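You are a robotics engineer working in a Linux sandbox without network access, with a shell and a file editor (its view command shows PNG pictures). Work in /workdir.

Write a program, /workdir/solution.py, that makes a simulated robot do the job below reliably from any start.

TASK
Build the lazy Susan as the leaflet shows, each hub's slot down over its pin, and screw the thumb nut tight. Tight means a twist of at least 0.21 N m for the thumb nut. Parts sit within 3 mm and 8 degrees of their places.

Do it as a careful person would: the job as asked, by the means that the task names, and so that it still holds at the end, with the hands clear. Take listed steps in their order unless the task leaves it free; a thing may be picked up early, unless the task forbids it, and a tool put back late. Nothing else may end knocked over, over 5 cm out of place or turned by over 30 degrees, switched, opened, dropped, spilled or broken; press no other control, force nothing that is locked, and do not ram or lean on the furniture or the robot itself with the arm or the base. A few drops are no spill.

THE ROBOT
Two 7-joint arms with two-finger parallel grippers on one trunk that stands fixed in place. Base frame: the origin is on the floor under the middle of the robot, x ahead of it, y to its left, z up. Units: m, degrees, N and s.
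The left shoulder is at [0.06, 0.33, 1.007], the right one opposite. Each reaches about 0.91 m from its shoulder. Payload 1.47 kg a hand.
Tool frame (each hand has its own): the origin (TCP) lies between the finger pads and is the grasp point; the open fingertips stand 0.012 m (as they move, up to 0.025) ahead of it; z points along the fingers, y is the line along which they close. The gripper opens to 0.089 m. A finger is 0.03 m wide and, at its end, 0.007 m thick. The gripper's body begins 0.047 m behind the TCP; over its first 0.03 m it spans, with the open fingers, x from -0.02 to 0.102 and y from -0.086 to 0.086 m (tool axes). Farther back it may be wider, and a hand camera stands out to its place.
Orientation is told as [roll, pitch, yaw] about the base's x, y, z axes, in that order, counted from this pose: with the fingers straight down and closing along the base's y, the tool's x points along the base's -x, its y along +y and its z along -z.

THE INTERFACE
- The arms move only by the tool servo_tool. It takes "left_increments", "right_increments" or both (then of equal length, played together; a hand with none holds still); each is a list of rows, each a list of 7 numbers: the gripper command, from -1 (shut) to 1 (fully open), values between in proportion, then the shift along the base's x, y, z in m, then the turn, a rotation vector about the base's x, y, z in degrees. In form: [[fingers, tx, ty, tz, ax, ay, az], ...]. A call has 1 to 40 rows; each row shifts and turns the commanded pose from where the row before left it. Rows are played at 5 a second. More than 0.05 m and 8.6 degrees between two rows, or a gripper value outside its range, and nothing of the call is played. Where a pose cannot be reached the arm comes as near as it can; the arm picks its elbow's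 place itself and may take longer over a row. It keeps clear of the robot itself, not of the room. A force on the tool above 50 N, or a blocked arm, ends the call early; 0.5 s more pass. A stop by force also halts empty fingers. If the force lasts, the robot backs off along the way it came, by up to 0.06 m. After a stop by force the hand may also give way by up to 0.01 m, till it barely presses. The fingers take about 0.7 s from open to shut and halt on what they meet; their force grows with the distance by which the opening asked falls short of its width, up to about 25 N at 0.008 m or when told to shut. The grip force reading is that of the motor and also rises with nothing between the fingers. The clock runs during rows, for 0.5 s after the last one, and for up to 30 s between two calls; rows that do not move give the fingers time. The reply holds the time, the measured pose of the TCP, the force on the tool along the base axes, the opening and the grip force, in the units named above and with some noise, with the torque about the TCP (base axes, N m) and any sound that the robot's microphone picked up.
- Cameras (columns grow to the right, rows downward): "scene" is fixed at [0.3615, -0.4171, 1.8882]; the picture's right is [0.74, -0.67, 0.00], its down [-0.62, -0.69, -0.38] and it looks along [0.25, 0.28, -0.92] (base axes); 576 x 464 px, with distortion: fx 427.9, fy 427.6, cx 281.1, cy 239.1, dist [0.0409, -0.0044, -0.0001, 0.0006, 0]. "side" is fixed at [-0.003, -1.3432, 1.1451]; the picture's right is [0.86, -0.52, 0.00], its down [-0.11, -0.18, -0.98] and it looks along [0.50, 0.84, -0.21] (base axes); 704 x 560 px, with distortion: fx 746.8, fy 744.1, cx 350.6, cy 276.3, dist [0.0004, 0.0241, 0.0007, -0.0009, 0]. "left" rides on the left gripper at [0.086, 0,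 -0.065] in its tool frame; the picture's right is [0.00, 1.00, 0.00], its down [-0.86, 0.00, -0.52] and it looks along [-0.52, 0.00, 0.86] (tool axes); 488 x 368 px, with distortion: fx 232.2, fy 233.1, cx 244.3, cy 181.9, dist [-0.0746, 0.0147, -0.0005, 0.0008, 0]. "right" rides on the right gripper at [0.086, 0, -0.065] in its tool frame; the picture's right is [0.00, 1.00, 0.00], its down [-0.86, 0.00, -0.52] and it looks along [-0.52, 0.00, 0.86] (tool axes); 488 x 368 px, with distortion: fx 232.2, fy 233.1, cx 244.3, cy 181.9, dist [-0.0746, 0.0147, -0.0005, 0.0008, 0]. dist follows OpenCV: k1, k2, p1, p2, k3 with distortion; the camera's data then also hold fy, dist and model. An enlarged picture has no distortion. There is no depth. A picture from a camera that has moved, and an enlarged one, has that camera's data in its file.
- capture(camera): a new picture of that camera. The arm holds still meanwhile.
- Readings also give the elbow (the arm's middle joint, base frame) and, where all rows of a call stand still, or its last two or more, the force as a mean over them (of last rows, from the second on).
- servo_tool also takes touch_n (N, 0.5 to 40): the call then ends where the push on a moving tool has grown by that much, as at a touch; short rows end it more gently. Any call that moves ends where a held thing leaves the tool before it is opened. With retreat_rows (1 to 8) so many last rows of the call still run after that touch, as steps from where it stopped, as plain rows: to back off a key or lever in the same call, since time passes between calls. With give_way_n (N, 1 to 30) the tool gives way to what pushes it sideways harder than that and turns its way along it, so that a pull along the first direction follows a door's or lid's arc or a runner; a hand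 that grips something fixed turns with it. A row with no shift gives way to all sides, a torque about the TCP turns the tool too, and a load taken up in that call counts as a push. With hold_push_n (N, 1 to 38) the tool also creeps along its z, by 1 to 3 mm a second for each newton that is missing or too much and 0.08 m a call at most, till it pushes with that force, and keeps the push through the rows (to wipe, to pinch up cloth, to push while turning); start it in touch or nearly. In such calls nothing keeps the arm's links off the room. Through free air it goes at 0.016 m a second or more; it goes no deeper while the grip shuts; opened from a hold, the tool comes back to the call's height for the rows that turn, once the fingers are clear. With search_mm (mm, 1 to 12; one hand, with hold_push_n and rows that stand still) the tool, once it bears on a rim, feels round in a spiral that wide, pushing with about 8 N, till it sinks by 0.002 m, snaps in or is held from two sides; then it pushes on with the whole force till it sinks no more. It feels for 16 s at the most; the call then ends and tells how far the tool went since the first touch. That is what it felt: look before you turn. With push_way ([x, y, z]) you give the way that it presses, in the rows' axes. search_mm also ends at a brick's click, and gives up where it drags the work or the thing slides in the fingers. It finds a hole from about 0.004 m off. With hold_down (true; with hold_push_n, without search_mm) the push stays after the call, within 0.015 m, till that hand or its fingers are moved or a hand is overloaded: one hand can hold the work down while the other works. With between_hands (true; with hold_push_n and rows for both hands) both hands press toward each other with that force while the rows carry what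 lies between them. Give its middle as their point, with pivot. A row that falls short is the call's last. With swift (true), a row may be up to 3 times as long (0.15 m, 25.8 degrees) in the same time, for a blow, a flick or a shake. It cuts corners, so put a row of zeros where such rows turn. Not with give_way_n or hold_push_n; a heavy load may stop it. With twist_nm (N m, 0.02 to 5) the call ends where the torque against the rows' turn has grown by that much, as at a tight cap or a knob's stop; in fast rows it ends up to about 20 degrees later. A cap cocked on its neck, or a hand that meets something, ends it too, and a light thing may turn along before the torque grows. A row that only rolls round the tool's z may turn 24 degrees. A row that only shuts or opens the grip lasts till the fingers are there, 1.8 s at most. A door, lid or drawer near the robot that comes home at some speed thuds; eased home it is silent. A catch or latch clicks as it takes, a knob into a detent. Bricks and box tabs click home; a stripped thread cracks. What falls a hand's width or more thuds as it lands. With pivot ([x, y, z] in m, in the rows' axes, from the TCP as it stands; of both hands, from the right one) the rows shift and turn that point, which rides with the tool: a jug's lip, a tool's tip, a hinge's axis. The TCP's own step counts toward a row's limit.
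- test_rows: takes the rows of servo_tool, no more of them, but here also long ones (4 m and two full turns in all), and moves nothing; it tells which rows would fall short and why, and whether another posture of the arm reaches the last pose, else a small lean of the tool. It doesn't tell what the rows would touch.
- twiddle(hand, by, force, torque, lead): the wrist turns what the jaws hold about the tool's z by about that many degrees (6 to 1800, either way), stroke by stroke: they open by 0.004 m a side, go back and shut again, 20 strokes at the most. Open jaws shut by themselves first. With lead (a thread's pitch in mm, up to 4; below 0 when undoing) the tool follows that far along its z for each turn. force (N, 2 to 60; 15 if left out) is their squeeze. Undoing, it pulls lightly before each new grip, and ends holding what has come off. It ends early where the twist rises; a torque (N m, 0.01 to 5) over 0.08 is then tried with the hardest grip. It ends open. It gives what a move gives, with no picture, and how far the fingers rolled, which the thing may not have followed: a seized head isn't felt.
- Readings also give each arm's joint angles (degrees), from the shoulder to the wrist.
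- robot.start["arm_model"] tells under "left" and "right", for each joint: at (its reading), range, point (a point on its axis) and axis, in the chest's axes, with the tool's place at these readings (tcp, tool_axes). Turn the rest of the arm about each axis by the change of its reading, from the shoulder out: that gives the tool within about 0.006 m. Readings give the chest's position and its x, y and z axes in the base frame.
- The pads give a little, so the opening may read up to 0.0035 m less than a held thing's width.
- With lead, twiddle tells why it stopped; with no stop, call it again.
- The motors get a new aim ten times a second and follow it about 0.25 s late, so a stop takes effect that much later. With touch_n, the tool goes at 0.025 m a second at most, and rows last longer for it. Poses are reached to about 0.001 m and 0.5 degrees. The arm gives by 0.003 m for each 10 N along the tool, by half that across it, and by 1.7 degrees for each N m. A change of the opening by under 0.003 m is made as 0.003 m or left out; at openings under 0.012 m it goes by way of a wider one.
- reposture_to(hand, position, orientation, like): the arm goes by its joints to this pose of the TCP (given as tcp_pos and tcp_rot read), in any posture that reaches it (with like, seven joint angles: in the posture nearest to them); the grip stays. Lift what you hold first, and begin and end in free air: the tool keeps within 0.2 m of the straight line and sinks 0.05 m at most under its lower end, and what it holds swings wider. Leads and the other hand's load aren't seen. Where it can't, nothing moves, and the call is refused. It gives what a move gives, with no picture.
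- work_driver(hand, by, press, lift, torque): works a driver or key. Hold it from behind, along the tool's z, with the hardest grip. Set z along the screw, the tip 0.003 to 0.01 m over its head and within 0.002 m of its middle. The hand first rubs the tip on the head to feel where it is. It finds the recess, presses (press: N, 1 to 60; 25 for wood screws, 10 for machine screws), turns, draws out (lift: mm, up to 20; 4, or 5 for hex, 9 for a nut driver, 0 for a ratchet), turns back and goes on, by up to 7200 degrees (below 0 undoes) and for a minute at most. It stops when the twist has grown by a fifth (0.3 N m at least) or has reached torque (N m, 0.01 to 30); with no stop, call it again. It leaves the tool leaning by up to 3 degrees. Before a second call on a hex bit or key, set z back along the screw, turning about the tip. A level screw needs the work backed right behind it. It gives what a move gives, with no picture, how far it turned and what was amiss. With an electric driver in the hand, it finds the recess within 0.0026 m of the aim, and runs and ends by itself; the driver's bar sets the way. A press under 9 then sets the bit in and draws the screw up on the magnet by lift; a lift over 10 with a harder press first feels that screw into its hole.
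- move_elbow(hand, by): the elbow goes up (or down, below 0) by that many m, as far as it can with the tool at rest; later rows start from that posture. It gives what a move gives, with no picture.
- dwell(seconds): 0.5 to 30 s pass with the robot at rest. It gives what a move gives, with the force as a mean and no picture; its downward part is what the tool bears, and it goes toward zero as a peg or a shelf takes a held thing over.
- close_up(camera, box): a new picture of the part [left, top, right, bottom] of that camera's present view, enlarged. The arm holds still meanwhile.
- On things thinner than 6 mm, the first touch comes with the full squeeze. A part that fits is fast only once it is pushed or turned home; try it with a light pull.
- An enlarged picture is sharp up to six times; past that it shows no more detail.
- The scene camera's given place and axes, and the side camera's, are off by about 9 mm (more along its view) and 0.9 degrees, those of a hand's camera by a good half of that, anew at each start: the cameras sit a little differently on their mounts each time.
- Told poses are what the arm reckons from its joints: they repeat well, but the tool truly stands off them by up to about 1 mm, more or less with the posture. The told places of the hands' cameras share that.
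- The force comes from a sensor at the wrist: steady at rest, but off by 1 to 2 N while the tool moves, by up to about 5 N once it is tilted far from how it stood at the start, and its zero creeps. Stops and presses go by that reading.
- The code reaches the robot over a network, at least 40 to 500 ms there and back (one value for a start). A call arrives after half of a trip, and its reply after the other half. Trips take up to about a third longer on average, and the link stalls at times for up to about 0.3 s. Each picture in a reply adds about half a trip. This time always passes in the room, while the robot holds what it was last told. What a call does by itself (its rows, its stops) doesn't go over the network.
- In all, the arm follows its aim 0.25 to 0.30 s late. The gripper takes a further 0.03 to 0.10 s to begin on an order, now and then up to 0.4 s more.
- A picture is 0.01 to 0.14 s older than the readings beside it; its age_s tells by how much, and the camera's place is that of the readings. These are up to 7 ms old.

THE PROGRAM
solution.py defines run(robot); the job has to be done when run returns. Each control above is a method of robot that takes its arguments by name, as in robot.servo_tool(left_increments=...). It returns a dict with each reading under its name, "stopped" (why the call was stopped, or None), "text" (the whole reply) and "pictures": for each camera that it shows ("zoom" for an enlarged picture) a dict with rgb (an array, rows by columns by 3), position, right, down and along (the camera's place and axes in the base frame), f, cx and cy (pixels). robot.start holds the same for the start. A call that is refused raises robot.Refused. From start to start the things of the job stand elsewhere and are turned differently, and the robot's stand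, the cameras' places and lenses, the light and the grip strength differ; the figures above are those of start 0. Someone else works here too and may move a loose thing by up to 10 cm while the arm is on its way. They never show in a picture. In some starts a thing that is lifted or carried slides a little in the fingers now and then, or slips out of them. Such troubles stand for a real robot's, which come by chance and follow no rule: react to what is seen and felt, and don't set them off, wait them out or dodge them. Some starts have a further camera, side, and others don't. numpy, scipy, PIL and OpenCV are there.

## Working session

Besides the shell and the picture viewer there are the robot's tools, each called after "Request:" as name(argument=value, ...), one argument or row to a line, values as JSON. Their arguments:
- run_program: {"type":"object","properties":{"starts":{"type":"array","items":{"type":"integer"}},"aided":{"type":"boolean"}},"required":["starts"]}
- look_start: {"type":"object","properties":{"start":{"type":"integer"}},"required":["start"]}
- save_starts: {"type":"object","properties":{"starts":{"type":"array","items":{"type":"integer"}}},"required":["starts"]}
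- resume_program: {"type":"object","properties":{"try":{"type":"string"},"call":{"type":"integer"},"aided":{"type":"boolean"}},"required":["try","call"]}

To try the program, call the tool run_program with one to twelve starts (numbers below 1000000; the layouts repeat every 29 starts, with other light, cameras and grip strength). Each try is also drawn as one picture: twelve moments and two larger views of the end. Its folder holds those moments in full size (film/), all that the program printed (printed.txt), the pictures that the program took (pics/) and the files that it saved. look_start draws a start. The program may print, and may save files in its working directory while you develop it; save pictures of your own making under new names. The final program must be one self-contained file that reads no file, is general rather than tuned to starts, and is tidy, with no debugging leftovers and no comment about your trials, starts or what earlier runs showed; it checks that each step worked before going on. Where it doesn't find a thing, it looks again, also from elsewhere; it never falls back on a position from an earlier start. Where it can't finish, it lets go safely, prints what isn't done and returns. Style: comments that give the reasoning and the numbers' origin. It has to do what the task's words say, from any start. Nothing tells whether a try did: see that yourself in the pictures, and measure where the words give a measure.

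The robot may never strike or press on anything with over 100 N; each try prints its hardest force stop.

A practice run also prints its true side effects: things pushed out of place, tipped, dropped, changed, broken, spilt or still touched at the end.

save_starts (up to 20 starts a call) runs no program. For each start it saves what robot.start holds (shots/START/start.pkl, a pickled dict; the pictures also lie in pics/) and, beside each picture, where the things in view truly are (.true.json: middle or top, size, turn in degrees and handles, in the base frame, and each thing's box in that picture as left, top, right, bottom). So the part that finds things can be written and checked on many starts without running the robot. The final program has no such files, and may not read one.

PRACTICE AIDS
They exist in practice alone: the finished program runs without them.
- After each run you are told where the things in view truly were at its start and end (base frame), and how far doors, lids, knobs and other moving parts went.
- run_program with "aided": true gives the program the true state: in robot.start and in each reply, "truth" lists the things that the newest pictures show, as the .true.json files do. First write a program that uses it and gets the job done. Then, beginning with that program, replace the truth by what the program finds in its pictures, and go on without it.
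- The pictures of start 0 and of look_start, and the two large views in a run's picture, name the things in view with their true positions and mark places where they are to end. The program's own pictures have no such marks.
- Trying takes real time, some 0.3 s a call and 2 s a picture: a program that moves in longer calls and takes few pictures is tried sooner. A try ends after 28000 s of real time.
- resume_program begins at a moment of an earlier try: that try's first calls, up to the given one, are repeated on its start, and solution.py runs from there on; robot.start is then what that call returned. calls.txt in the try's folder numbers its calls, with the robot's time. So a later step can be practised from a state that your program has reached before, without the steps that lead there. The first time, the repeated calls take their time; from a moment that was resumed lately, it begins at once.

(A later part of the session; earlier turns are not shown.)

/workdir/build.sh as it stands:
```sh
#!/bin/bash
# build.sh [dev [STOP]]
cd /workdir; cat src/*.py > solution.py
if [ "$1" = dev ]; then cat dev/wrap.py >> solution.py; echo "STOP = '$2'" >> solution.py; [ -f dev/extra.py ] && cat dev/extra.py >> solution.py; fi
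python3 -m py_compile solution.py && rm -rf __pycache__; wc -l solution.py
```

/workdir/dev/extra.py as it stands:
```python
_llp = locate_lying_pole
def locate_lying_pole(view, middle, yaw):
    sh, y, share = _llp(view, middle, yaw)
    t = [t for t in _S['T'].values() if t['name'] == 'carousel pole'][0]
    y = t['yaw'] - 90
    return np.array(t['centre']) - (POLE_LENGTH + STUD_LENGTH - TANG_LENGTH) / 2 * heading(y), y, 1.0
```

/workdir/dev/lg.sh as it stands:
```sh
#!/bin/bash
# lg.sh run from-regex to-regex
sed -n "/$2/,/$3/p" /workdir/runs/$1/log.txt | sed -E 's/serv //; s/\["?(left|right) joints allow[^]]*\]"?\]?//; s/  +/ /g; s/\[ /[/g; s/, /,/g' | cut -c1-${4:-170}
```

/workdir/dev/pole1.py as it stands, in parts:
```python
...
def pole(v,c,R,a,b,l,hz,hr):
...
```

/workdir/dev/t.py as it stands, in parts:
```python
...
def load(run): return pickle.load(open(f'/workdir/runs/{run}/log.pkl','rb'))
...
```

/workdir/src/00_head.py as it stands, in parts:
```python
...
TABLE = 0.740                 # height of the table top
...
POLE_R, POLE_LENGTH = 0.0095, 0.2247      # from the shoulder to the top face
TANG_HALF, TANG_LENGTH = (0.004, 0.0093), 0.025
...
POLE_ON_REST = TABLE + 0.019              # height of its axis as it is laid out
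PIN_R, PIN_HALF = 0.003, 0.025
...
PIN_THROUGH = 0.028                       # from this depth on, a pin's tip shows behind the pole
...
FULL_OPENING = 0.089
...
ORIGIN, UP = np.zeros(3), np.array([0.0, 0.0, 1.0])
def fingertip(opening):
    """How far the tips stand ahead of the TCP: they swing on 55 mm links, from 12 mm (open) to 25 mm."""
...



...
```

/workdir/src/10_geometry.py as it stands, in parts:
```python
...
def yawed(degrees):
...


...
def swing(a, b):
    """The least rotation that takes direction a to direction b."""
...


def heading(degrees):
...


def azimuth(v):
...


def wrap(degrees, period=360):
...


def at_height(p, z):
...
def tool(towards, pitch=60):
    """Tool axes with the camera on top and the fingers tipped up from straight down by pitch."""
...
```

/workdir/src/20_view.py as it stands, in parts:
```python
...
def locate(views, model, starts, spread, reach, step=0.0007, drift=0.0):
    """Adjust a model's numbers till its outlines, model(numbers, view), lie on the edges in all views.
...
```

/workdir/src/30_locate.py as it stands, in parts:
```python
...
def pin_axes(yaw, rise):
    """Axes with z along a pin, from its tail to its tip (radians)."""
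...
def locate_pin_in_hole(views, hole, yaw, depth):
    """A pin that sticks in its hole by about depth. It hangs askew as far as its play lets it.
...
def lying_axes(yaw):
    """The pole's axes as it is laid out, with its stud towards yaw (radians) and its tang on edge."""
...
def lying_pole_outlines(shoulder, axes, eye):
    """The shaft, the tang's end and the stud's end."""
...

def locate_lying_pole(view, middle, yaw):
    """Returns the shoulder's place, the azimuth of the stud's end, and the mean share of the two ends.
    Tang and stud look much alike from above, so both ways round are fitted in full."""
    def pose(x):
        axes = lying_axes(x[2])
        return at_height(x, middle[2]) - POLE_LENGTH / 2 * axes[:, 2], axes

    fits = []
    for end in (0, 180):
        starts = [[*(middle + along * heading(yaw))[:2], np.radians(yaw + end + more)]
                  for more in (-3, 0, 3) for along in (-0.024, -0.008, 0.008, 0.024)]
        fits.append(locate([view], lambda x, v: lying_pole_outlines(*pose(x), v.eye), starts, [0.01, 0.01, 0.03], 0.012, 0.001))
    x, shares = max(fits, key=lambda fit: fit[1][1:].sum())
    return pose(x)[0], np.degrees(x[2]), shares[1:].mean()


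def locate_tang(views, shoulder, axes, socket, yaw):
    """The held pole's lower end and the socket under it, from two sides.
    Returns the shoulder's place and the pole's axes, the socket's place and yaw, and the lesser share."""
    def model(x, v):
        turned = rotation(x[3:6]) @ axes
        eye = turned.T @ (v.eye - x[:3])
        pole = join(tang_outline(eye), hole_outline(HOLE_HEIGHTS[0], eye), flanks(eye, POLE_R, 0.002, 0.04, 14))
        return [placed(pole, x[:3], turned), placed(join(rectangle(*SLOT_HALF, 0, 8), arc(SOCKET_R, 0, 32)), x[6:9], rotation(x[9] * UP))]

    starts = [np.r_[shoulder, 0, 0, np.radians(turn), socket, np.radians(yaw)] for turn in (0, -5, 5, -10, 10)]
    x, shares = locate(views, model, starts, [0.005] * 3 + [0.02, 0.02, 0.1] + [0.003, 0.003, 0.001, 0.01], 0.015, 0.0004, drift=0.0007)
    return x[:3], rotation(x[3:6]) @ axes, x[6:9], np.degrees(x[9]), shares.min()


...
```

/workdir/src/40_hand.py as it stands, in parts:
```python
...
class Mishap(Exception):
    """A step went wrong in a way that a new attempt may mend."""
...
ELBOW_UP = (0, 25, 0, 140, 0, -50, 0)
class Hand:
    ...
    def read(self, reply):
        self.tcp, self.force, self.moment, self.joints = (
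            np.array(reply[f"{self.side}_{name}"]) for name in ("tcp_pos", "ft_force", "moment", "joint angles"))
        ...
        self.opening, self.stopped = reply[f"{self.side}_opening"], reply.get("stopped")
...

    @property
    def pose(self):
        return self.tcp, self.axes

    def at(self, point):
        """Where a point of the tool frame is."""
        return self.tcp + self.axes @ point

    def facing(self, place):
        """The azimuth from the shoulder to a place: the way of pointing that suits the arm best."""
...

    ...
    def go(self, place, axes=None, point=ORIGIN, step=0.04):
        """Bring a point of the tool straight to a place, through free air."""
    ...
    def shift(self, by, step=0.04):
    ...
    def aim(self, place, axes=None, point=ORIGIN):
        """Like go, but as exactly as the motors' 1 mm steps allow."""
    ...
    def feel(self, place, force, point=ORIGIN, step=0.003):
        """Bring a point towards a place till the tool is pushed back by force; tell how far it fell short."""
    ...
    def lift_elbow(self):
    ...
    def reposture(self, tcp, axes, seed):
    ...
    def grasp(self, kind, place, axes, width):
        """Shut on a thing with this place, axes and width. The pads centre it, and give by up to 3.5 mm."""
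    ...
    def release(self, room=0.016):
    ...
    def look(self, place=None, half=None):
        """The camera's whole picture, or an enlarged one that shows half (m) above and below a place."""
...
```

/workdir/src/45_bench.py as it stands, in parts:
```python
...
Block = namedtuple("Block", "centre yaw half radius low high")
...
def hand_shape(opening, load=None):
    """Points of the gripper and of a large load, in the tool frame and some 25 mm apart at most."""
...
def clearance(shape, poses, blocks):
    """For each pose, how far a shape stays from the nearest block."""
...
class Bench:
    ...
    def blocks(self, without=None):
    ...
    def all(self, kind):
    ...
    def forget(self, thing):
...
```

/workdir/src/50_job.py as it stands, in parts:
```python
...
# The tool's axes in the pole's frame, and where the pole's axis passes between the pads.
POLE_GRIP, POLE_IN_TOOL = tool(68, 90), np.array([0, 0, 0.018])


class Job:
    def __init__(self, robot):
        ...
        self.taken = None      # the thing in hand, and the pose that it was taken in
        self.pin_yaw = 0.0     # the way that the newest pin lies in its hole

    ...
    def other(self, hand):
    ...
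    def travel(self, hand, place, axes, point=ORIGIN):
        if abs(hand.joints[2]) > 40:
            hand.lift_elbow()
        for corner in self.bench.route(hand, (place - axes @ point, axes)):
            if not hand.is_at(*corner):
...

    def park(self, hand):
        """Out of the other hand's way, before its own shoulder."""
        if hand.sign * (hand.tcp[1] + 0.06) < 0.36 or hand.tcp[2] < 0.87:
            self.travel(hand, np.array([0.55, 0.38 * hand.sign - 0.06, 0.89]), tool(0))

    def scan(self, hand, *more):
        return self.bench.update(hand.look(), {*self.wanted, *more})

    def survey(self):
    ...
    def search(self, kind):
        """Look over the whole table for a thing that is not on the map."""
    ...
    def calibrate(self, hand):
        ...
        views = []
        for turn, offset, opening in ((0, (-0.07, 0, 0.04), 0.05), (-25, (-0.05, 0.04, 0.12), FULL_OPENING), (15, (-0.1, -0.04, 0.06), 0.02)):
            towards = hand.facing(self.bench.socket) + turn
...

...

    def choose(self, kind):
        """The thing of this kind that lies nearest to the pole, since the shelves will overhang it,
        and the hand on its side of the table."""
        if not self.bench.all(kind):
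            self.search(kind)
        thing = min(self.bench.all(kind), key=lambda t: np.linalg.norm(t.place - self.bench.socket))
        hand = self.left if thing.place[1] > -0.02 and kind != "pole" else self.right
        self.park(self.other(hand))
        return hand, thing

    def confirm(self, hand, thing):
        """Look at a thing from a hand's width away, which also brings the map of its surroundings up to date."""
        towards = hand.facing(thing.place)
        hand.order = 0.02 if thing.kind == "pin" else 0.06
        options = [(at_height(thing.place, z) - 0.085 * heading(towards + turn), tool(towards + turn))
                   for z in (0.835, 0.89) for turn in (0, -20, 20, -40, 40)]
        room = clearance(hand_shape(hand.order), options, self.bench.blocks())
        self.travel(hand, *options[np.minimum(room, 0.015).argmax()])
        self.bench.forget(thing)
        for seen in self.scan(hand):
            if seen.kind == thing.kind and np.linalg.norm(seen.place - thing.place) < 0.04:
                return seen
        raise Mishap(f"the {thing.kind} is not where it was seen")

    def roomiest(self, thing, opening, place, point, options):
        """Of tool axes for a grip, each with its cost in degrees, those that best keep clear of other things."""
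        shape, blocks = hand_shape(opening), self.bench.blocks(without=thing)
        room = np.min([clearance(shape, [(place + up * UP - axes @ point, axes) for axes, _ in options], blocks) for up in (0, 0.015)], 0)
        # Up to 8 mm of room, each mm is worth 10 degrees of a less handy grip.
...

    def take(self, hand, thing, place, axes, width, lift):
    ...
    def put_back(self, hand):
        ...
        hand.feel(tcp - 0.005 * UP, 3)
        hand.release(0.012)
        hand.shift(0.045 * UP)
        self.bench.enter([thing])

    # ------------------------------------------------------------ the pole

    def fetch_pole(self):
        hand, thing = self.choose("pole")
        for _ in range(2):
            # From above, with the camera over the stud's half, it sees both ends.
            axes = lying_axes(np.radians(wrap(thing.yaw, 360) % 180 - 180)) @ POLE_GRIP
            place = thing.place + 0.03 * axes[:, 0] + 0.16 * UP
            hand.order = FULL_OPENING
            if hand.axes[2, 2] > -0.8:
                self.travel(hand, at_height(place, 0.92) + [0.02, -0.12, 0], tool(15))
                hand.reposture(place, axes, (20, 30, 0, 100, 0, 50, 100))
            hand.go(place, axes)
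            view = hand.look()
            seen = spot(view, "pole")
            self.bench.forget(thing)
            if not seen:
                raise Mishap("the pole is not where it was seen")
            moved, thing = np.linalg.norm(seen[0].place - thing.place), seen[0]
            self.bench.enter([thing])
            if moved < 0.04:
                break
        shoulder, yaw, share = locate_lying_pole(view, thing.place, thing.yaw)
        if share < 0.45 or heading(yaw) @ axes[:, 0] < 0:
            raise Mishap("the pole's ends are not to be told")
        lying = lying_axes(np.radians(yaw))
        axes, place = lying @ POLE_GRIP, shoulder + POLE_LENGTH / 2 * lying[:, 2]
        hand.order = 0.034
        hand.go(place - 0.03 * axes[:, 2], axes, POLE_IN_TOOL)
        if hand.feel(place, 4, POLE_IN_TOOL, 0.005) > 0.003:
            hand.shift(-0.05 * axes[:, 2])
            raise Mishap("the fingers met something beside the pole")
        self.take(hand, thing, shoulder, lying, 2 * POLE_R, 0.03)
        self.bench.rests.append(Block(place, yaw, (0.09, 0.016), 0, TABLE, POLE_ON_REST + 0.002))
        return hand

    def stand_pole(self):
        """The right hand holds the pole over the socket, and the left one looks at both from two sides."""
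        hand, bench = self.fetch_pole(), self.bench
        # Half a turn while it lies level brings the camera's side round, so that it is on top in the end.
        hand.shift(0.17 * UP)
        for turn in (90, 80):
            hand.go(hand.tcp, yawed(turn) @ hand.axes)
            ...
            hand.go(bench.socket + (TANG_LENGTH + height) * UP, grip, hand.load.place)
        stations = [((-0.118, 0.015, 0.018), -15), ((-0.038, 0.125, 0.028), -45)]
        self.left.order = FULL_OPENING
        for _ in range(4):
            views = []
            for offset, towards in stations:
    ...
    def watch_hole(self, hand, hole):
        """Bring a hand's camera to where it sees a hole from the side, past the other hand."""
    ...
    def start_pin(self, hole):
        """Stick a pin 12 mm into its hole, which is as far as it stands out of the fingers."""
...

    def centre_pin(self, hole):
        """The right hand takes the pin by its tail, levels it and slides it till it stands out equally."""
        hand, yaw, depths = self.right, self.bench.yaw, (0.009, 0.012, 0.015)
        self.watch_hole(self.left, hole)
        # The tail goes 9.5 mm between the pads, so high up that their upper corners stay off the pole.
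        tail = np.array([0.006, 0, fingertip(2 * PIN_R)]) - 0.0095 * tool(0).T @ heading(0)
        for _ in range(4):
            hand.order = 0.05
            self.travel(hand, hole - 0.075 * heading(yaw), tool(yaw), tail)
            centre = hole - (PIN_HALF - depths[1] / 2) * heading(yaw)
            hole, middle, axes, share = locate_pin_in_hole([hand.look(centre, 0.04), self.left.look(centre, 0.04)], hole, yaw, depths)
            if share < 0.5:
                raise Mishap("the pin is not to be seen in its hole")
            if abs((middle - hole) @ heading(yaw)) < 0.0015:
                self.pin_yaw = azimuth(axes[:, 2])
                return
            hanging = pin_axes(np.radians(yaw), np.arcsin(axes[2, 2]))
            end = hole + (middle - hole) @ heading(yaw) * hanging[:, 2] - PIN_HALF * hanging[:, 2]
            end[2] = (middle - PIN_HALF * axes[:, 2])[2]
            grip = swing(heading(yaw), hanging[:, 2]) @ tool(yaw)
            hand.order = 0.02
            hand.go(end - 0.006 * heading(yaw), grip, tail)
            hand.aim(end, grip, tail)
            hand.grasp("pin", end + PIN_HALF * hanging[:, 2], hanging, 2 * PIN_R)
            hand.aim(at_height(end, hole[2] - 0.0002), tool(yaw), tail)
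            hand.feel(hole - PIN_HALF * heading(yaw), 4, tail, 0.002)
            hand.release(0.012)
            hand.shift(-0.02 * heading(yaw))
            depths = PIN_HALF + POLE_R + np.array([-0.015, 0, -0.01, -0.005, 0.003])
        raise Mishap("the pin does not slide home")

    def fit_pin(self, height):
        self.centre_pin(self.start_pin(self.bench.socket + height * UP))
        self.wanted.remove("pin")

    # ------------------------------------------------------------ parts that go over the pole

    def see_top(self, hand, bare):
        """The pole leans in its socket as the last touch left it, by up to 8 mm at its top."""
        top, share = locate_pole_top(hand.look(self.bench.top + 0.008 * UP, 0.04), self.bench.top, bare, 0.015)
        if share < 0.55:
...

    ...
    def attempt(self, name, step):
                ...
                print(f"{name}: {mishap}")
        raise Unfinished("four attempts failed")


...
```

View /workdir/pics/a.png

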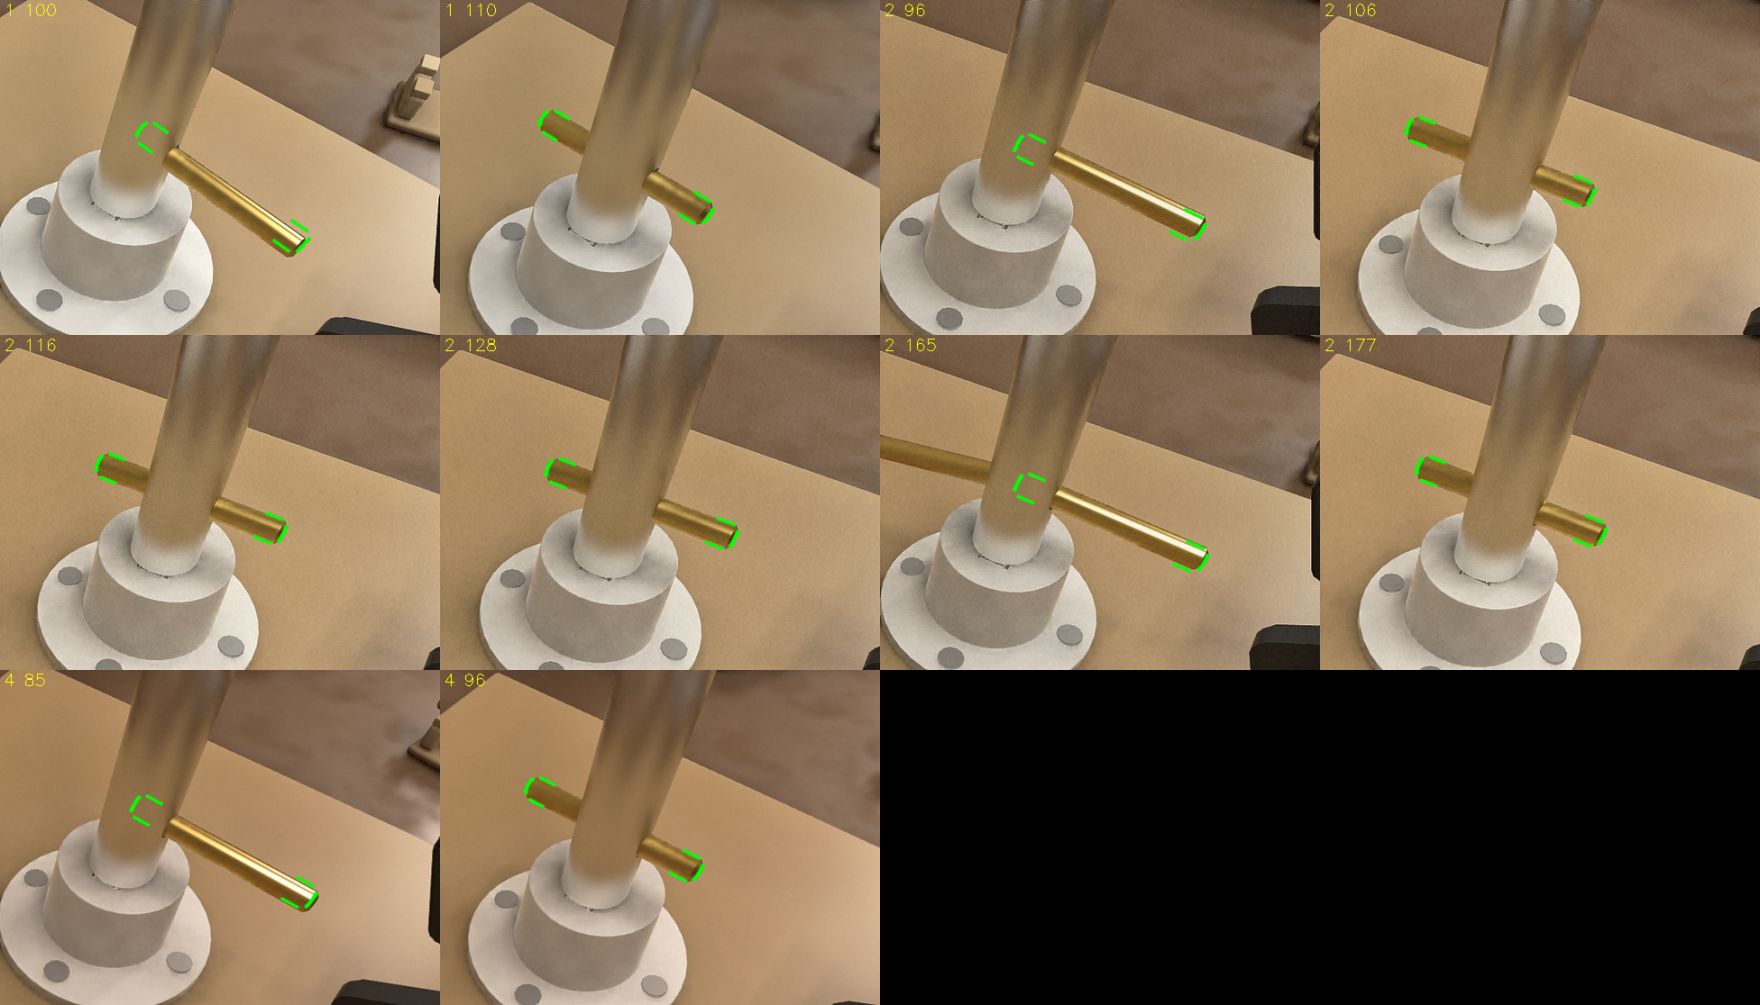

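```bash
cd /workdir && rm dev/extra.py && python3 - <<'E'
p='src/30_locate.py'; s=open(p).read()
a=s.index('def locate_lying_pole'); b=s.index('def locate_tang')
s=s[:a]+'''def locate_lying_pole(view, middle, yaw, reach):
    """The pole with its stud towards about yaw. Returns the shaft's middle, the yaw, and the shares
    of the shaft, the tang's end and the stud's end."""
    def model(x, v):
        axes = lying_axes(x[2])
        return lying_pole_outlines(at_height(x, middle[2]) - POLE_LENGTH / 2 * axes[:, 2], axes, v.eye)

    starts = [[*(middle + along * heading(yaw))[:2], np.radians(yaw + more)] for more in (0, -2, 2) for along in (0, -reach, reach)]
    x, shares = locate([view], model, starts, [0.01, 0.01, 0.03], reach, 0.001)
    return at_height(x, middle[2]), np.degrees(x[2]), shares


'''+s[b:]
open(p,'w').write(s)

p='src/40_hand.py'; s=open(p).read()
s=s.replace('''    def at(self, point):''','''    @property
    def astray(self):
        """Rows that pass near a straight wrist swing the elbow out, and may flip the wrist."""
        return abs(self.joints[2]) > 40 or abs(self.joints[4]) > 90

    def at(self, point):''')
open(p,'w').write(s)

p='src/50_job.py'; s=open(p).read()
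s=s.replace('''        if abs(hand.joints[2]) > 40:
            hand.lift_elbow()
''','')
a=s.index('    def park'); b=s.index('    def scan')
s=s[:a]+'''    def park(self, hand):
        """Out of the other hand's way, before its own shoulder, where there is room to right the arm."""
        if hand.sign * (hand.tcp[1] + 0.06) < 0.36 or hand.tcp[2] < 0.87 or hand.astray:
            self.travel(hand, np.array([0.55, 0.38 * hand.sign - 0.06, 0.89]), tool(0))
        if hand.astray:
            hand.reposture(*hand.pose, ELBOW_UP)

'''+s[b:]
s=s.replace("((0, (-0.07, 0, 0.04), 0.05), (-25, (-0.05, 0.04, 0.12), FULL_OPENING), (15, (-0.1, -0.04, 0.06), 0.02))",
            "((0, (-0.07, 0, 0.04), 0.05), (-14, (-0.06, 0.04, 0.11), FULL_OPENING), (12, (-0.1, -0.04, 0.05), 0.02))")
a=s.index('    def choose'); b=s.index('    def roomiest')
s=s[:a]+'''    def choose(self, kind):
        """The thing of this kind that lies nearest to the pole, since the shelves will overhang it,
        and the hand on its side of the table."""
        if not self.bench.all(kind):
            self.search(kind)
        likeliest = sorted(self.bench.all(kind), key=lambda t: -t.score)[:self.wanted.count(kind)]
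        thing = min(likeliest, key=lambda t: np.linalg.norm(t.place - self.bench.socket))
        hand = self.left if thing.place[1] > -0.02 and kind != "pole" else self.right
        self.park(self.other(hand))
        if hand.astray:
            self.park(hand)
        return hand, thing

    def confirm(self, hand, thing):
        """Look at a thing from a hand's width away, which also brings the map of its surroundings up to date."""
        towards = hand.facing(thing.place)
        hand.order = {"pole": 0, "pin": 0.02}.get(thing.kind, 0.06)
        options = [(at_height(thing.place, z) - 0.085 * heading(towards + turn), tool(towards + turn))
                   for z in (0.835, 0.89) for turn in (0, -20, 20, -40, 40)]
        room = clearance(hand_shape(hand.order), options, self.bench.blocks())
        self.travel(hand, *options[np.minimum(room, 0.015).argmax()])
        self.bench.forget(thing)
        for seen in self.scan(hand):
            if seen.kind == thing.kind and np.linalg.norm(seen.place - thing.place) < 0.05:
                return seen
        raise Mishap(f"the {thing.kind} is not where it was seen")

'''+s[b:]
a=s.index('    def fetch_pole'); b=s.index('        stations = [')
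s=s[:a]+'''    def fetch_pole(self):
        """Take the pole by its middle from above, with the camera towards its stud."""
        hand, thing = self.choose("pole")
        thing = self.confirm(hand, thing)
        # Seen from the side, the tang is twice as wide as the stud: the right way round fits better.
        view = hand.look(thing.place, 0.125)
        middle, yaw, shares = max((locate_lying_pole(view, thing.place, thing.yaw + end, 0.012) for end in (0, 180)),
                                  key=lambda fit: fit[2][1:].sum())
        if shares.min() < 0.4:
            raise Mishap("the pole's ends are not to be told")
        axes = lying_axes(np.radians(yaw)) @ POLE_GRIP
        hand.order = 0.034
        hand.shift(0.08 * UP)
        hand.reposture(middle - 0.17 * axes[:, 2], axes, (20, 30, 0, 100, 0, 50, wrap(WRIST_LEVEL - yaw)))
        hand.go(middle - 0.05 * axes[:, 2], axes, POLE_IN_TOOL)
        middle, yaw, shares = locate_lying_pole(hand.look(), middle, yaw, 0.005)
        if shares[:2].min() < 0.3:
            raise Mishap("the pole is not where it was seen")
        lying = lying_axes(np.radians(yaw))
        axes = lying @ POLE_GRIP
        hand.go(middle - 0.03 * axes[:, 2], axes, POLE_IN_TOOL)
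        if hand.feel(middle, 4, POLE_IN_TOOL, 0.005) > 0.003:
            hand.shift(-0.05 * axes[:, 2])
            raise Mishap("the fingers met something beside the pole")
        self.take(hand, thing, middle - POLE_LENGTH / 2 * lying[:, 2], lying, 2 * POLE_R, 0.03)
        self.bench.rests.append(Block(middle, yaw, (0.09, 0.016), 0, TABLE, POLE_ON_REST + 0.002))
        return hand, yaw

    def stand_pole(self):
        """The right hand holds the pole over the socket, and the left one looks at both from two sides."""
        (hand, yaw), bench = self.fetch_pole(), self.bench
        # The stud is first swung to the left while the pole lies level, the way that the wrist has room for.
        hand.shift(0.17 * UP)
        for turn in [(80 - WRIST_LEVEL - wrap(yaw - WRIST_LEVEL)) / 2] * 2:
            hand.go(hand.tcp, yawed(turn) @ hand.axes)
        grip = yawed(bench.yaw) @ POLE_GRIP
        hand.go(bench.socket + [-0.06, 0, 0.2], grip, POLE_IN_TOOL)
        for height in (0.09, 0.015):
            hand.go(bench.socket + (TANG_LENGTH + height) * UP, grip, hand.load.place)
'''+s[b:]
s=s.replace("stations = [((-0.118, 0.015, 0.018), -15), ((-0.038, 0.125, 0.028), -45)]","stations = [((-0.118, 0.02, 0.018), -28), ((-0.038, 0.125, 0.028), -42)]")
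s=s.replace('''POLE_GRIP, POLE_IN_TOOL = tool(68, 90), np.array([0, 0, 0.018])
''','''POLE_GRIP, POLE_IN_TOOL = tool(68, 90), np.array([0, 0, 0.018])
WRIST_LEVEL = 18    # with the right hand's fingers down, its last joint reads 0 at this azimuth of the camera
''')
s=s.replace('''        self.pin_yaw = 0.0 ''','''        self.pin_depth = None  # how deep the pin that is being fitted sticks in its hole
        self.pin_yaw = 0.0 ''')
s=s.replace('''        hand.release(0.012)
        hand.shift(-0.04 * heading(yaw))
        return hole
''','''        self.pin_depth = 0.011
        hand.release(0.012)
        hand.shift(-0.04 * heading(yaw))
''')
a=s.index('    def centre_pin'); b=s.index('    # ------------------------------------------------------------ parts that go')
s=s[:a]+'''    def centre_pin(self, hole):
        """The right hand takes the pin by its tail, levels it and slides it till it stands out equally."""
        hand, yaw = self.right, self.bench.yaw
        if self.left.astray:
            self.park(self.left)
        self.watch_hole(self.left, hole)
        # The tail goes 9.5 mm between the pads, so high up that their upper corners stay off the pole.
        tail = np.array([0.006, 0, fingertip(2 * PIN_R)]) - 0.0095 * tool(0).T @ heading(0)
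        for tolerance in (0.0014, 0.0014, 0.0016, 0.002, 0.0022):
            hand.order = 0.05
            self.travel(hand, hole - 0.075 * heading(yaw), tool(yaw), tail)
            centre = hole + (self.pin_depth - 0.0345) * heading(yaw)
            lookers = [self.left] if self.pin_depth > PIN_THROUGH else [hand, self.left]
            seen, middle, axes, share = locate_pin_in_hole([h.look(centre, 0.04) for h in lookers], hole, yaw, self.pin_depth)
            if share < 0.5:
                self.pin_depth = None
                raise Mishap("the pin is not to be seen in its hole")
            out = (middle - seen) @ heading(yaw)
            if abs(out) < tolerance:
                self.pin_depth, self.pin_yaw = None, azimuth(axes[:, 2])
                return
            if hand in lookers:
                hole = seen
            # Shutting swings the pin square to the pads.
            hanging = pin_axes(np.radians(yaw), np.arcsin(axes[2, 2]))
            middle = at_height(hole + out * heading(yaw), hole[2] + middle[2] - seen[2])
            end, grip = middle - PIN_HALF * hanging[:, 2], swing(heading(yaw), hanging[:, 2]) @ tool(yaw)
            hand.order = 0.02
            hand.go(end - 0.006 * heading(yaw), grip, tail)
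            hand.aim(end, grip, tail)
            hand.grasp("pin", middle, hanging, 2 * PIN_R)
            hand.aim(at_height(middle, hole[2] - 0.0002), tool(yaw), hand.load.place)
            short = hand.feel(hole, 4, hand.load.place, 0.002)
            self.pin_depth = PIN_HALF + POLE_R + np.sign(out) * short
            hand.release(0.012)
            hand.shift(-0.02 * heading(yaw))
        raise Mishap("the pin does not slide home")

    def fit_pin(self, height):
        hole = self.bench.socket + height * UP
        if self.pin_depth is None:
            self.start_pin(hole)
        self.centre_pin(hole)
        self.wanted.remove("pin")

'''+s[b:]
s=s.replace("for _ in range(4):\n            try:","for _ in range(6):\n            try:").replace("four attempts","six attempts")
open(p,'w').write(s)
E
grep -n "locate_" dev/wrap.py | head -3; ./build.sh dev ""
```

```text
31:for _n in [n for n in list(globals()) if n.startswith(('locate_', 'calibrate_on_base'))]: _wrap(_n)
1649 solution.py
```

Request:
run_program(
  starts=[6,8,11,13],
  aided=true,
)

```text
start 6: the program ran to its end; ended at 923 s after 475 calls; force stops 0; side effects: none; picture: runs/032_start6/film.png
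truly, at the start (base frame, m): carousel base middle [0.735, -0.097, 0.761], turned -99.0 degrees; carousel pole middle [0.554, -0.12, 0.759], turned 2.0 degrees; shelf pin middle [0.643, 0.061, 0.757], turned -85.0 degrees; shelf hub middle [0.548, 0.135, 0.751], turned -91.0 degrees; bearing ring middle [0.589, 0.208, 0.744], turned -86.0 degrees; carousel shelf middle [0.755, 0.225, 0.755], turned -90.0 degrees; shelf collar middle [0.584, 0.263, 0.747], turned -92.0 degrees; shelf pin middle [0.73, -0.274, 0.757], turned -60.0 degrees; shelf hub middle [0.595, -0.326, 0.751], turned -97.0 degrees; bearing ring middle [0.637, -0.448, 0.744], turned -89.0 degrees; carousel shelf middle [0.811, -0.444, 0.755], turned -90.0 degrees; shelf collar middle [0.574, -0.458, 0.747], turned -76.0 degrees; pivot plate middle [0.573, 0.393, 0.746], turned -93.0 degrees; thumb nut middle [0.55, -0.529, 0.747], turned -82.0 degrees; pin rest middle [0.643, 0.061, 0.748], turned -85.0 degrees; pole rest middle [0.554, -0.119, 0.749], turned -88.0 degrees
truly, at the end (base frame, m): carousel base middle [0.735, -0.097, 0.761], turned -99.0 degrees; carousel pole middle [0.736, -0.097, 0.892], turned 78.0 degrees; shelf pin middle [0.736, -0.097, 0.916], turned -102.0 degrees; shelf hub middle [0.736, -0.097, 0.922], turned -103.0 degrees; bearing ring middle [0.736, -0.096, 0.822], turned -122.0 degrees; carousel shelf middle [0.736, -0.096, 0.841], turned -116.0 degrees; shelf collar middle [0.735, -0.096, 0.863], turned -120.0 degrees; shelf pin middle [0.735, -0.096, 0.801], turned -102.0 degrees; shelf hub middle [0.735, -0.096, 0.807], turned -103.0 degrees; bearing ring middle [0.735, -0.097, 0.937], turned -59.0 degrees; carousel shelf middle [0.735, -0.097, 0.956],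 turned -65.0 degrees; shelf collar middle [0.735, -0.097, 0.978], turned -46.0 degrees; pivot plate middle [0.735, -0.096, 1.013], turned -132.0 degrees; thumb nut middle [0.736, -0.097, 1.026], turned -21.0 degrees; pin rest middle [0.729, -0.274, 0.748], turned -60.0 degrees; pin rest middle [0.643, 0.06, 0.748], turned -85.0 degrees
[334 t606] screw the thumb nut tight: the nut does not meet the stud
[472 t914] The lazy Susan is built.
calls 475 time 923 cpu 73

start 8: the program ran to its end; ended at 455 s after 224 calls; force stops 0; side effects: carousel pole on the floor; carousel pin on the floor; carousel hub on the floor; picture: runs/032_start8/film.png
truly, at the start (base frame, m): carousel base middle [0.736, -0.095, 0.761], turned -94.0 degrees; carousel pole middle [0.547, -0.082, 0.759], turned 3.0 degrees; shelf pin middle [0.677, 0.075, 0.757], turned -81.0 degrees; shelf hub middle [0.563, 0.116, 0.751], turned -91.0 degrees; bearing ring middle [0.59, 0.182, 0.744], turned -95.0 degrees; carousel shelf middle [0.772, 0.252, 0.755], turned -85.0 degrees; shelf collar middle [0.546, 0.262, 0.747], turned -94.0 degrees; shelf pin middle [0.669, -0.266, 0.757], turned -85.0 degrees; shelf hub middle [0.56, -0.27, 0.751], turned -103.0 degrees; bearing ring middle [0.596, -0.394, 0.744], turned -76.0 degrees; carousel shelf middle [0.803, -0.437, 0.755], turned -95.0 degrees; shelf collar middle [0.552, -0.488, 0.747], turned -66.0 degrees; pivot plate middle [0.575, 0.38, 0.746], turned -81.0 degrees; thumb nut middle [0.563, -0.553, 0.747], turned -94.0 degrees; pole rest middle [0.548, -0.082, 0.749], turned -87.0 degrees; pin rest middle [0.669, -0.266, 0.748], turned -85.0 degrees
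truly, at the end (base frame, m): carousel base middle [0.736, -0.095, 0.761], turned -94.0 degrees; carousel pole middle [0.519, -0.094, 0.016], turned 89.0 degrees; shelf pin middle [0.495, -0.174, 0.003], turned -104.0 degrees; shelf hub middle [0.563, 0.116, 0.751], turned -91.0 degrees; bearing ring middle [0.595, 0.182, 0.744], turned -95.0 degrees; carousel shelf middle [0.772, 0.252, 0.755], turned -85.0 degrees; shelf collar middle [0.546, 0.262, 0.747], turned -94.0 degrees; shelf pin middle [0.669, -0.266, 0.757], turned -85.0 degrees; shelf hub middle [0.438, -0.096, 0.022], turned -89.0 degrees; bearing ring middle [0.596, -0.394, 0.744], turned -76.0 degrees; carousel shelf middle [0.803, -0.437, 0.755], turned -95.0 degrees; shelf collar middle [0.552, -0.488, 0.747], turned -66.0 degrees; pivot plate middle [0.575, 0.38, 0.746], turned -81.0 degrees; thumb nut middle [0.563, -0.553, 0.747], turned -94.0 degrees; pin rest middle [0.669, -0.266, 0.748], turned -85.0 degrees; pin rest middle [0.677, 0.076, 0.748], turned -81.0 degrees
[142 t296] fit the lower ring: the pole's top is not where it was seen
[157 t325] fit the lower ring: the pole's top is not where it was seen
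[173 t354] fit the lower ring: the pole's top is not where it was seen
[189 t384] fit the lower ring: the pole's top is not where it was seen
[204 t413] fit the lower ring: the pole's top is not where it was seen
[219 t442] fit the lower ring: the pole's top is not where it was seen
[219 t442] Stopped: six attempts failed. Not done: fit the lower ring, fit the lower shelf, fit the lower collar, fit the upper pin, fit the upper hub, fit the upper ring, fit the upper shelf, fit the upper collar, fit the pivot plate, screw the thumb nut tight.
calls 224 time 455 cpu 59

start 11: the program ran to its end; ended at 126 s after 59 calls; force stops 0; side effects: none; picture: runs/032_start11/film.png
truly, at the start (base frame, m): carousel base middle [0.802, -0.084, 0.761], turned -84.0 degrees; carousel pole middle [0.574, -0.121, 0.759], turned 7.0 degrees; shelf pin middle [0.736, 0.078, 0.757], turned -61.0 degrees; shelf hub middle [0.562, 0.084, 0.751], turned -109.0 degrees; bearing ring middle [0.591, 0.207, 0.744], turned -75.0 degrees; carousel shelf middle [0.772, 0.258, 0.755], turned -92.0 degrees; shelf collar middle [0.559, 0.143, 0.747], turned -90.0 degrees; shelf pin middle [0.666, -0.284, 0.757], turned -109.0 degrees; shelf hub middle [0.655, -0.366, 0.751], turned -87.0 degrees; bearing ring middle [0.558, -0.312, 0.744], turned -99.0 degrees; carousel shelf middle [0.866, -0.373, 0.755], turned -100.0 degrees; shelf collar middle [0.557, -0.474, 0.747], turned -61.0 degrees; pivot plate middle [0.578, 0.389, 0.746], turned -79.0 degrees; thumb nut middle [0.555, -0.578, 0.747], turned -58.0 degrees; pole rest middle [0.574, -0.121, 0.749], turned -83.0 degrees; pin rest middle [0.666, -0.284, 0.748], turned -109.0 degrees
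truly, at the end (base frame, m): carousel base middle [0.717, -0.125, 0.761], turned -86.0 degrees; carousel pole middle [0.574, -0.121, 0.759], turned 7.0 degrees; shelf pin middle [0.736, 0.078, 0.757], turned -61.0 degrees; shelf hub middle [0.562, 0.084, 0.751], turned -109.0 degrees; bearing ring middle [0.591, 0.207, 0.744], turned -75.0 degrees; carousel shelf middle [0.772, 0.258, 0.755], turned -92.0 degrees; shelf collar middle [0.559, 0.143, 0.747], turned -90.0 degrees; shelf pin middle [0.666, -0.284, 0.757], turned -109.0 degrees; shelf hub middle [0.655, -0.366, 0.751], turned -87.0 degrees; bearing ring middle [0.558, -0.312, 0.744], turned -99.0 degrees; carousel shelf middle [0.866, -0.373, 0.755], turned -100.0 degrees; shelf collar middle [0.557, -0.474, 0.747], turned -61.0 degrees; pivot plate middle [0.578, 0.389, 0.746], turned -79.0 degrees; thumb nut middle [0.555, -0.578, 0.747], turned -58.0 degrees; pin rest middle [0.666, -0.284, 0.748], turned -109.0 degrees; pin rest middle [0.736, 0.079, 0.748], turned -61.0 degrees
[17 t39] check the right camera: the base is not where it was seen
[37 t82] stand the pole in the base: the right arm does not reach [ 0.64 -0.12  0.92]
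[41 t91] stand the pole in the base: the right arm does not reach [ 0.63 -0.12  0.92]
[45 t98] stand the pole in the base: the right arm does not reach [ 0.64 -0.11  0.92]
[49 t107] stand the pole in the base: the right arm does not reach [ 0.64 -0.12  0.92]
[53 t115] stand the pole in the base: the right arm does not reach [ 0.64 -0.12  0.92]
[57 t122] stand the pole in the base: the right arm does not reach [ 0.64 -0.12  0.92]
[57 t122] Stopped: six attempts failed. Not done: stand the pole in the base, fit the lower pin, fit the lower hub, fit the lower ring, fit the lower shelf, fit the lower collar, fit the upper pin, fit the upper hub, fit the upper ring, fit the upper shelf, fit the upper collar, fit the pivot plate, screw the thumb nut tight.
calls 59 time 126 cpu 55

start 13: the program ran to its end; ended at 451 s after 248 calls; force stops 0; side effects: none; picture: runs/032_start13/film.png
truly, at the start (base frame, m): carousel base middle [0.736, -0.083, 0.761], turned -94.0 degrees; carousel pole middle [0.557, -0.118, 0.759], turned 5.0 degrees; shelf pin middle [0.644, 0.066, 0.757], turned -93.0 degrees; shelf hub middle [0.564, 0.065, 0.751], turned -91.0 degrees; bearing ring middle [0.56, 0.166, 0.744], turned -114.0 degrees; carousel shelf middle [0.755, 0.225, 0.755], turned -90.0 degrees; shelf collar middle [0.567, 0.303, 0.747], turned -85.0 degrees; shelf pin middle [0.684, -0.258, 0.757], turned -86.0 degrees; shelf hub middle [0.573, -0.321, 0.751], turned -85.0 degrees; bearing ring middle [0.556, -0.395, 0.744], turned -88.0 degrees; carousel shelf middle [0.787, -0.474, 0.755], turned -116.0 degrees; shelf collar middle [0.559, -0.467, 0.747], turned -119.0 degrees; pivot plate middle [0.665, 0.407, 0.746], turned -103.0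 degrees; thumb nut middle [0.577, -0.526, 0.747], turned -76.0 degrees; pole rest middle [0.558, -0.117, 0.749], turned -85.0 degrees; pin rest middle [0.684, -0.258, 0.748], turned -86.0 degrees
truly, at the end (base frame, m): carousel base middle [0.736, -0.083, 0.761], turned -94.0 degrees; carousel pole middle [0.553, -0.071, 0.758], turned 87.0 degrees; shelf pin middle [0.642, -0.08, 0.776], turned -60.0 degrees; shelf hub middle [0.636, -0.079, 0.775], turned -93.0 degrees; bearing ring middle [0.563, 0.164, 0.744], turned -123.0 degrees; carousel shelf middle [0.755, 0.225, 0.755], turned -90.0 degrees; shelf collar middle [0.567, 0.303, 0.747], turned -85.0 degrees; shelf pin middle [0.684, -0.258, 0.757], turned -86.0 degrees; shelf hub middle [0.573, -0.321, 0.751], turned -85.0 degrees; bearing ring middle [0.556, -0.395, 0.744], turned -88.0 degrees; carousel shelf middle [0.787, -0.474, 0.755], turned -116.0 degrees; shelf collar middle [0.559, -0.467, 0.747], turned -119.0 degrees; pivot plate middle [0.665, 0.407, 0.746], turned -103.0 degrees; thumb nut middle [0.577, -0.526, 0.747], turned -76.0 degrees; pin rest middle [0.684, -0.258, 0.748], turned -86.0 degrees; pin rest middle [0.644, 0.067, 0.748], turned -93.0 degrees
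[28 t60] stand the pole in the base: the pole is not where it was seen
[129 t236] fit the lower hub: the hub does not come down to its seat
[186 t340] fit the lower ring: the pole's top is not where it was seen
[201 t366] fit the lower ring: the pole's top is not where it was seen
[216 t392] fit the lower ring: the pole's top is not where it was seen
[231 t419] fit the lower ring: the pole's top is not where it was seen
[246 t445] fit the lower ring: the pole's top is not where it was seen
[247 t448] fit the lower ring: the ring slipped out of the fingers
[247 t448] Stopped: six attempts failed. Not done: fit the lower ring, fit the lower shelf, fit the lower collar, fit the upper pin, fit the upper hub, fit the upper ring, fit the upper shelf, fit the upper collar, fit the pivot plate, screw the thumb nut tight.
calls 248 time 451 cpu 64
```

```bash
cd /workdir; dev/lg.sh 032_start8 "== fit the lower hub" "top is not" 175 | grep -v "^ ~ map"
```

```text
== fit the lower hub
92 t195 l 11 [0.5497 0.3195 0.8896] az-0 F [-0.3,-0.1,-0.1] M 0.03 o 0.0889 [11 14 -9 159 1 -54 2] 
93 t198 r 9 [0.4762 -0.2776 0.8354] az7 F [0.4,1.1,-0.2] M -0.17 o 0.0601 [13 27 -5 168 0 -75 3] 
95 zoom r hub[0.56,-0.27,0.751]y-103t0 rest[0.669,-0.266,0.748]y-85t0
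 ~ locate_lying V95 hub -> ([0.5603 -0.2691 0.74 ] 0.988)
 ~ locate_notch V95 -> (-13.106 0.429)
96 t203 r 4 [0.549 -0.2718 0.8088] az11 F [0.1,1.0,-0.4] M -0.15 o 0.0601 [9 36 -6 152 -8 -68 3] 
97 zoom r rest[0.669,-0.266,0.748]y-85t0 pin[0.669,-0.266,0.757]y-85t90
 ~ locate_lying V97 hub -> ([0.5605 -0.2691 0.74 ] 1.000)
98 t205 r 3 [0.5489 -0.2707 0.7968] az11 F [0.1,0.8,0.1] M -0.13 o 0.0601 [9 38 -6 151 -8 -70 3] 
99 t207 r 9 [0.5489 -0.2713 0.7695] az11 F [0.3,1.0,-0.1] M -0.14 o 0.0601 [9 45 -6 148 -8 -74 3] touch 
100 t209 r 3 [0.549 -0.2714 0.7697] az11 F [0.2,0.8,0.0] M -0.11 o 0.0437 [9 45 -6 148 -8 -74 3] 
101 t211 r 6 [0.5487 -0.2714 0.814 ] az11 F [0.4,0.7,-0.8] M -0.12 o 0.0437 [9 34 -6 153 -8 -68 3] 
102 t214 r 10 [0.6605 -0.1224 1.0727] az19 F [0.1,0.6,-0.1] M -0.12 o 0.0437 [18 4 1 127 -2 -11 2] 
103 zoom r hub[0.671,-0.119,1.054]y-94t0 pole[0.736,-0.094,0.892]y86t0
 ~ locate_held V103 hub -> ([0.6716 -0.118 1.0424] R[0.2 -0.4 -4.8] 0.817)
104 zoom r hub[0.67,-0.117,1.054]y-94t0 pole[0.736,-0.094,0.892]y86t0
 ~ locate_pole_top V104 -> ([0.7367 -0.0934 1.0073] 0.947)
105 t217 r 4 [0.7251 -0.0969 1.0706] az19 F [0.3,1.0,-0.2] M -0.13 o 0.0437 [20 16 0 111 -1 -7 1] 
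106 t218 r 3 [0.7256 -0.0978 1.0633] az19 F [0.5,0.9,0.1] M -0.11 o 0.0437 [20 17 0 111 -1 -9 1] 
107 t223 r 18 [0.7259 -0.0976 1.0165] az19 F [0.2,1.2,-0.3] M -0.16 o 0.0437 [20 22 -1 114 -1 -16 1] touch 
108 t232 r 40 [0.7263 -0.0978 0.8261] az19 F [-1.0,0.3,4.4] M -0.13 o 0.0437 [22 47 -4 110 -2 -38 4] touch 
109 t233 r 1 [0.7264 -0.0979 0.8261] az19 F [-0.7,0.4,4.2] M -0.13 o 0.0437 [22 47 -4 110 -2 -38 4] touch 
110 t235 r 3 [0.7264 -0.0979 0.8263] az19 F [0.2,0.9,0.5] M -0.13 o 0.0597 [22 47 -4 110 -2 -38 4] 
111 t236 r 4 [0.6693 -0.1179 0.852 ] az19 F [0.7,1.2,0.3] M -0.14 o 0.0597 [22 36 -4 126 -2 -43 3] 
112 t238 move r 0 [0.6693 -0.1179 0.8521] az19 F [0.5,1.1,0.4] M -0.14 o 0.0597 [22 36 -4 126 -2 -43 3] ['right hand out of reach,approached as far as the arm can: row 1']
113 t239 r 3 [0.6689 -0.1179 0.8561] az19 F [0.2,1.3,-0.1] M -0.18 o 0.0597 [22 36 -4 126 -2 -43 3] 
== fit the lower ring
114 t242 r 11 [0.55 -0.4394 0.8902] az-0 F [0.4,1.2,0.3] M -0.17 o 0.0597 [-9 18 -18 154 -32 -54 11] 
115 t244 l 6 [0.5076 0.2048 0.8353] az-15 F [-0.7,0.3,-0.7] M 0.02 o 0.0601 [18 27 -2 160 1 -67 1] 
117 t250 l 5 [0.5788 0.1851 0.7922] az-21 F [-0.8,0.1,-0.7] M 0.06 o 0.0569 [14 40 -3 143 -10 -63 1] 
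118 zoom l ring[0.59,0.182,0.744]y-95t0 rest[0.677,0.076,0.748]y-81t0
 ~ locate_lying V118 ring -> ([0.5903 0.1817 0.74 ] 0.838)
119 t252 l 3 [0.5788 0.1858 0.7796] az-21 F [-0.9,0.1,-0.7] M 0.06 o 0.0569 [14 43 -2 141 -9 -65 1] 
120 t254 l 6 [0.5797 0.1862 0.7662] az-20 F [-0.8,0.0,-0.7] M 0.07 o 0.0569 [14 46 -2 140 -9 -66 1] touch 
121 t256 l 3 [0.5797 0.1862 0.7662] az-20 F [-0.9,0.0,-0.8] M 0.07 o 0.0406 [14 46 -2 140 -9 -66 1] 
122 t258 l 6 [0.5794 0.1863 0.8113] az-20 F [-0.9,0.0,-1.0] M 0.06 o 0.0406 [13 36 -2 144 -10 -61 2] 
123 t261 l 12 [0.6672 -0.0494 1.068 ] az-32 F [-1.0,0.3,-1.5] M 0.07 o 0.0406 [31 19 1 108 0 -7 0] 
124 zoom l ring[0.677,-0.056,1.046]y-107t0 pole[0.736,-0.094,0.892]y86t0
 ~ locate_held V124 ring -> ([0.6778 -0.0565 1.0418] R[-5.2 -10. -11.5] 0.767)
125 zoom l ring[0.677,-0.056,1.046]y-107t0 pole[0.736,-0.094,0.892]y86t0
 ~ locate_pole_top V125 -> ([0.737 -0.0943 1.0075] 0.987)
126 t264 l 4 [0.7318 -0.0902 1.0687] az-32 F [-0.9,0.0,-1.1] M 0.08 o 0.0406 [32 34 0 76 0 20 0] 
127 t266 l 3 [0.7309 -0.0905 1.0618] az-32 F [-0.9,0.1,-1.0] M 0.08 o 0.0406 [32 34 0 77 0 20 0] 
128 t270 l 18 [0.7306 -0.0906 1.0179] az-32 F [-0.8,0.1,-2.2] M 0.08 o 0.0406 [32 36 0 81 0 14 0] touch ['stopped in row 18 (left hand): the force on the tool changed by as mu
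129 t275 l 38 [0.7305 -0.0907 0.9158] az-32 F [-0.6,0.0,0.9] M 0.07 o 0.0406 [32 44 0 86 0 1 0] touch ['stopped in row 23 (left hand): the force on the tool changed by as much
130 t279 l 13 [0.7311 -0.09 1.0708] az-32 F [-1.1,0.1,-1.1] M 0.08 o 0.0406 [32 34 0 76 0 21 0] 
131 t281 l 4 [0.68 -0.0578 1.1003] az-32 F [-1.0,0.1,-0.9] M 0.08 o 0.0406 [31 20 1 93 0 18 0] 
132 t282 l 4 [0.6677 -0.0499 1.069 ] az-32 F [-1.3,0.2,-1.4] M 0.09 o 0.0406 [32 19 0 108 -1 -6 1] 
133 zoom l ring[0.677,-0.056,1.047]y-107t0 pole[0.736,-0.095,0.892]y86t0
 ~ locate_held V133 ring -> ([0.6786 -0.057 1.0428] R[-6.9 -13.7 -11.4] 0.694)
134 zoom l ring[0.677,-0.056,1.047]y-107t0 pole[0.736,-0.095,0.892]y86t0
 ~ locate_pole_top V134 -> ([0.7365 -0.0947 1.0075] 0.934)
135 t285 l 4 [0.7317 -0.0916 1.069 ] az-32 F [-0.9,0.1,-0.9] M 0.07 o 0.0406 [32 36 1 71 -1 29 0] 
136 t286 l 3 [0.7316 -0.0914 1.0616] az-32 F [-0.9,0.0,-0.9] M 0.09 o 0.0406 [32 36 0 71 -1 28 1] 
137 t290 l 18 [0.7323 -0.0921 1.027 ] az-32 F [-0.7,-0.1,-0.3] M 0.08 o 0.0406 [32 38 0 75 -1 23 1] touch ['stopped in row 16 (left hand): the force on the tool changed by as 
138 t292 l 5 [0.731 -0.0914 1.0711] az-32 F [-0.8,0.0,-1.0] M 0.08 o 0.0406 [32 36 1 70 -1 30 1] 
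139 t294 l 4 [0.6803 -0.0592 1.1015] az-32 F [-0.9,0.1,-0.9] M 0.07 o 0.0406 [31 21 1 87 -1 27 1] 
140 t296 l 4 [0.6661 -0.0513 1.0686] az-32 F [-1.3,0.1,-1.5] M 0.12 o 0.0406 [33 18 -1 108 -2 -6 2] ['heard: thud']
141 zoom l ring[0.676,-0.057,1.046]y-107t0 base[0.736,-0.095,0.761]y-94t0
 ~ locate_held V141 ring -> ([0.6769 -0.0578 1.0418] R[-5.2 -11. -11.4] 0.767)
142 zoom l ring[0.676,-0.057,1.046]y-107t0 base[0.736,-0.095,0.761]y-94t0
 ~ locate_pole_top V142 -> ([0.7217 -0.1026 1.0075] 0.147)
!! fit the lower ring: the pole's top is not where it was seen
```

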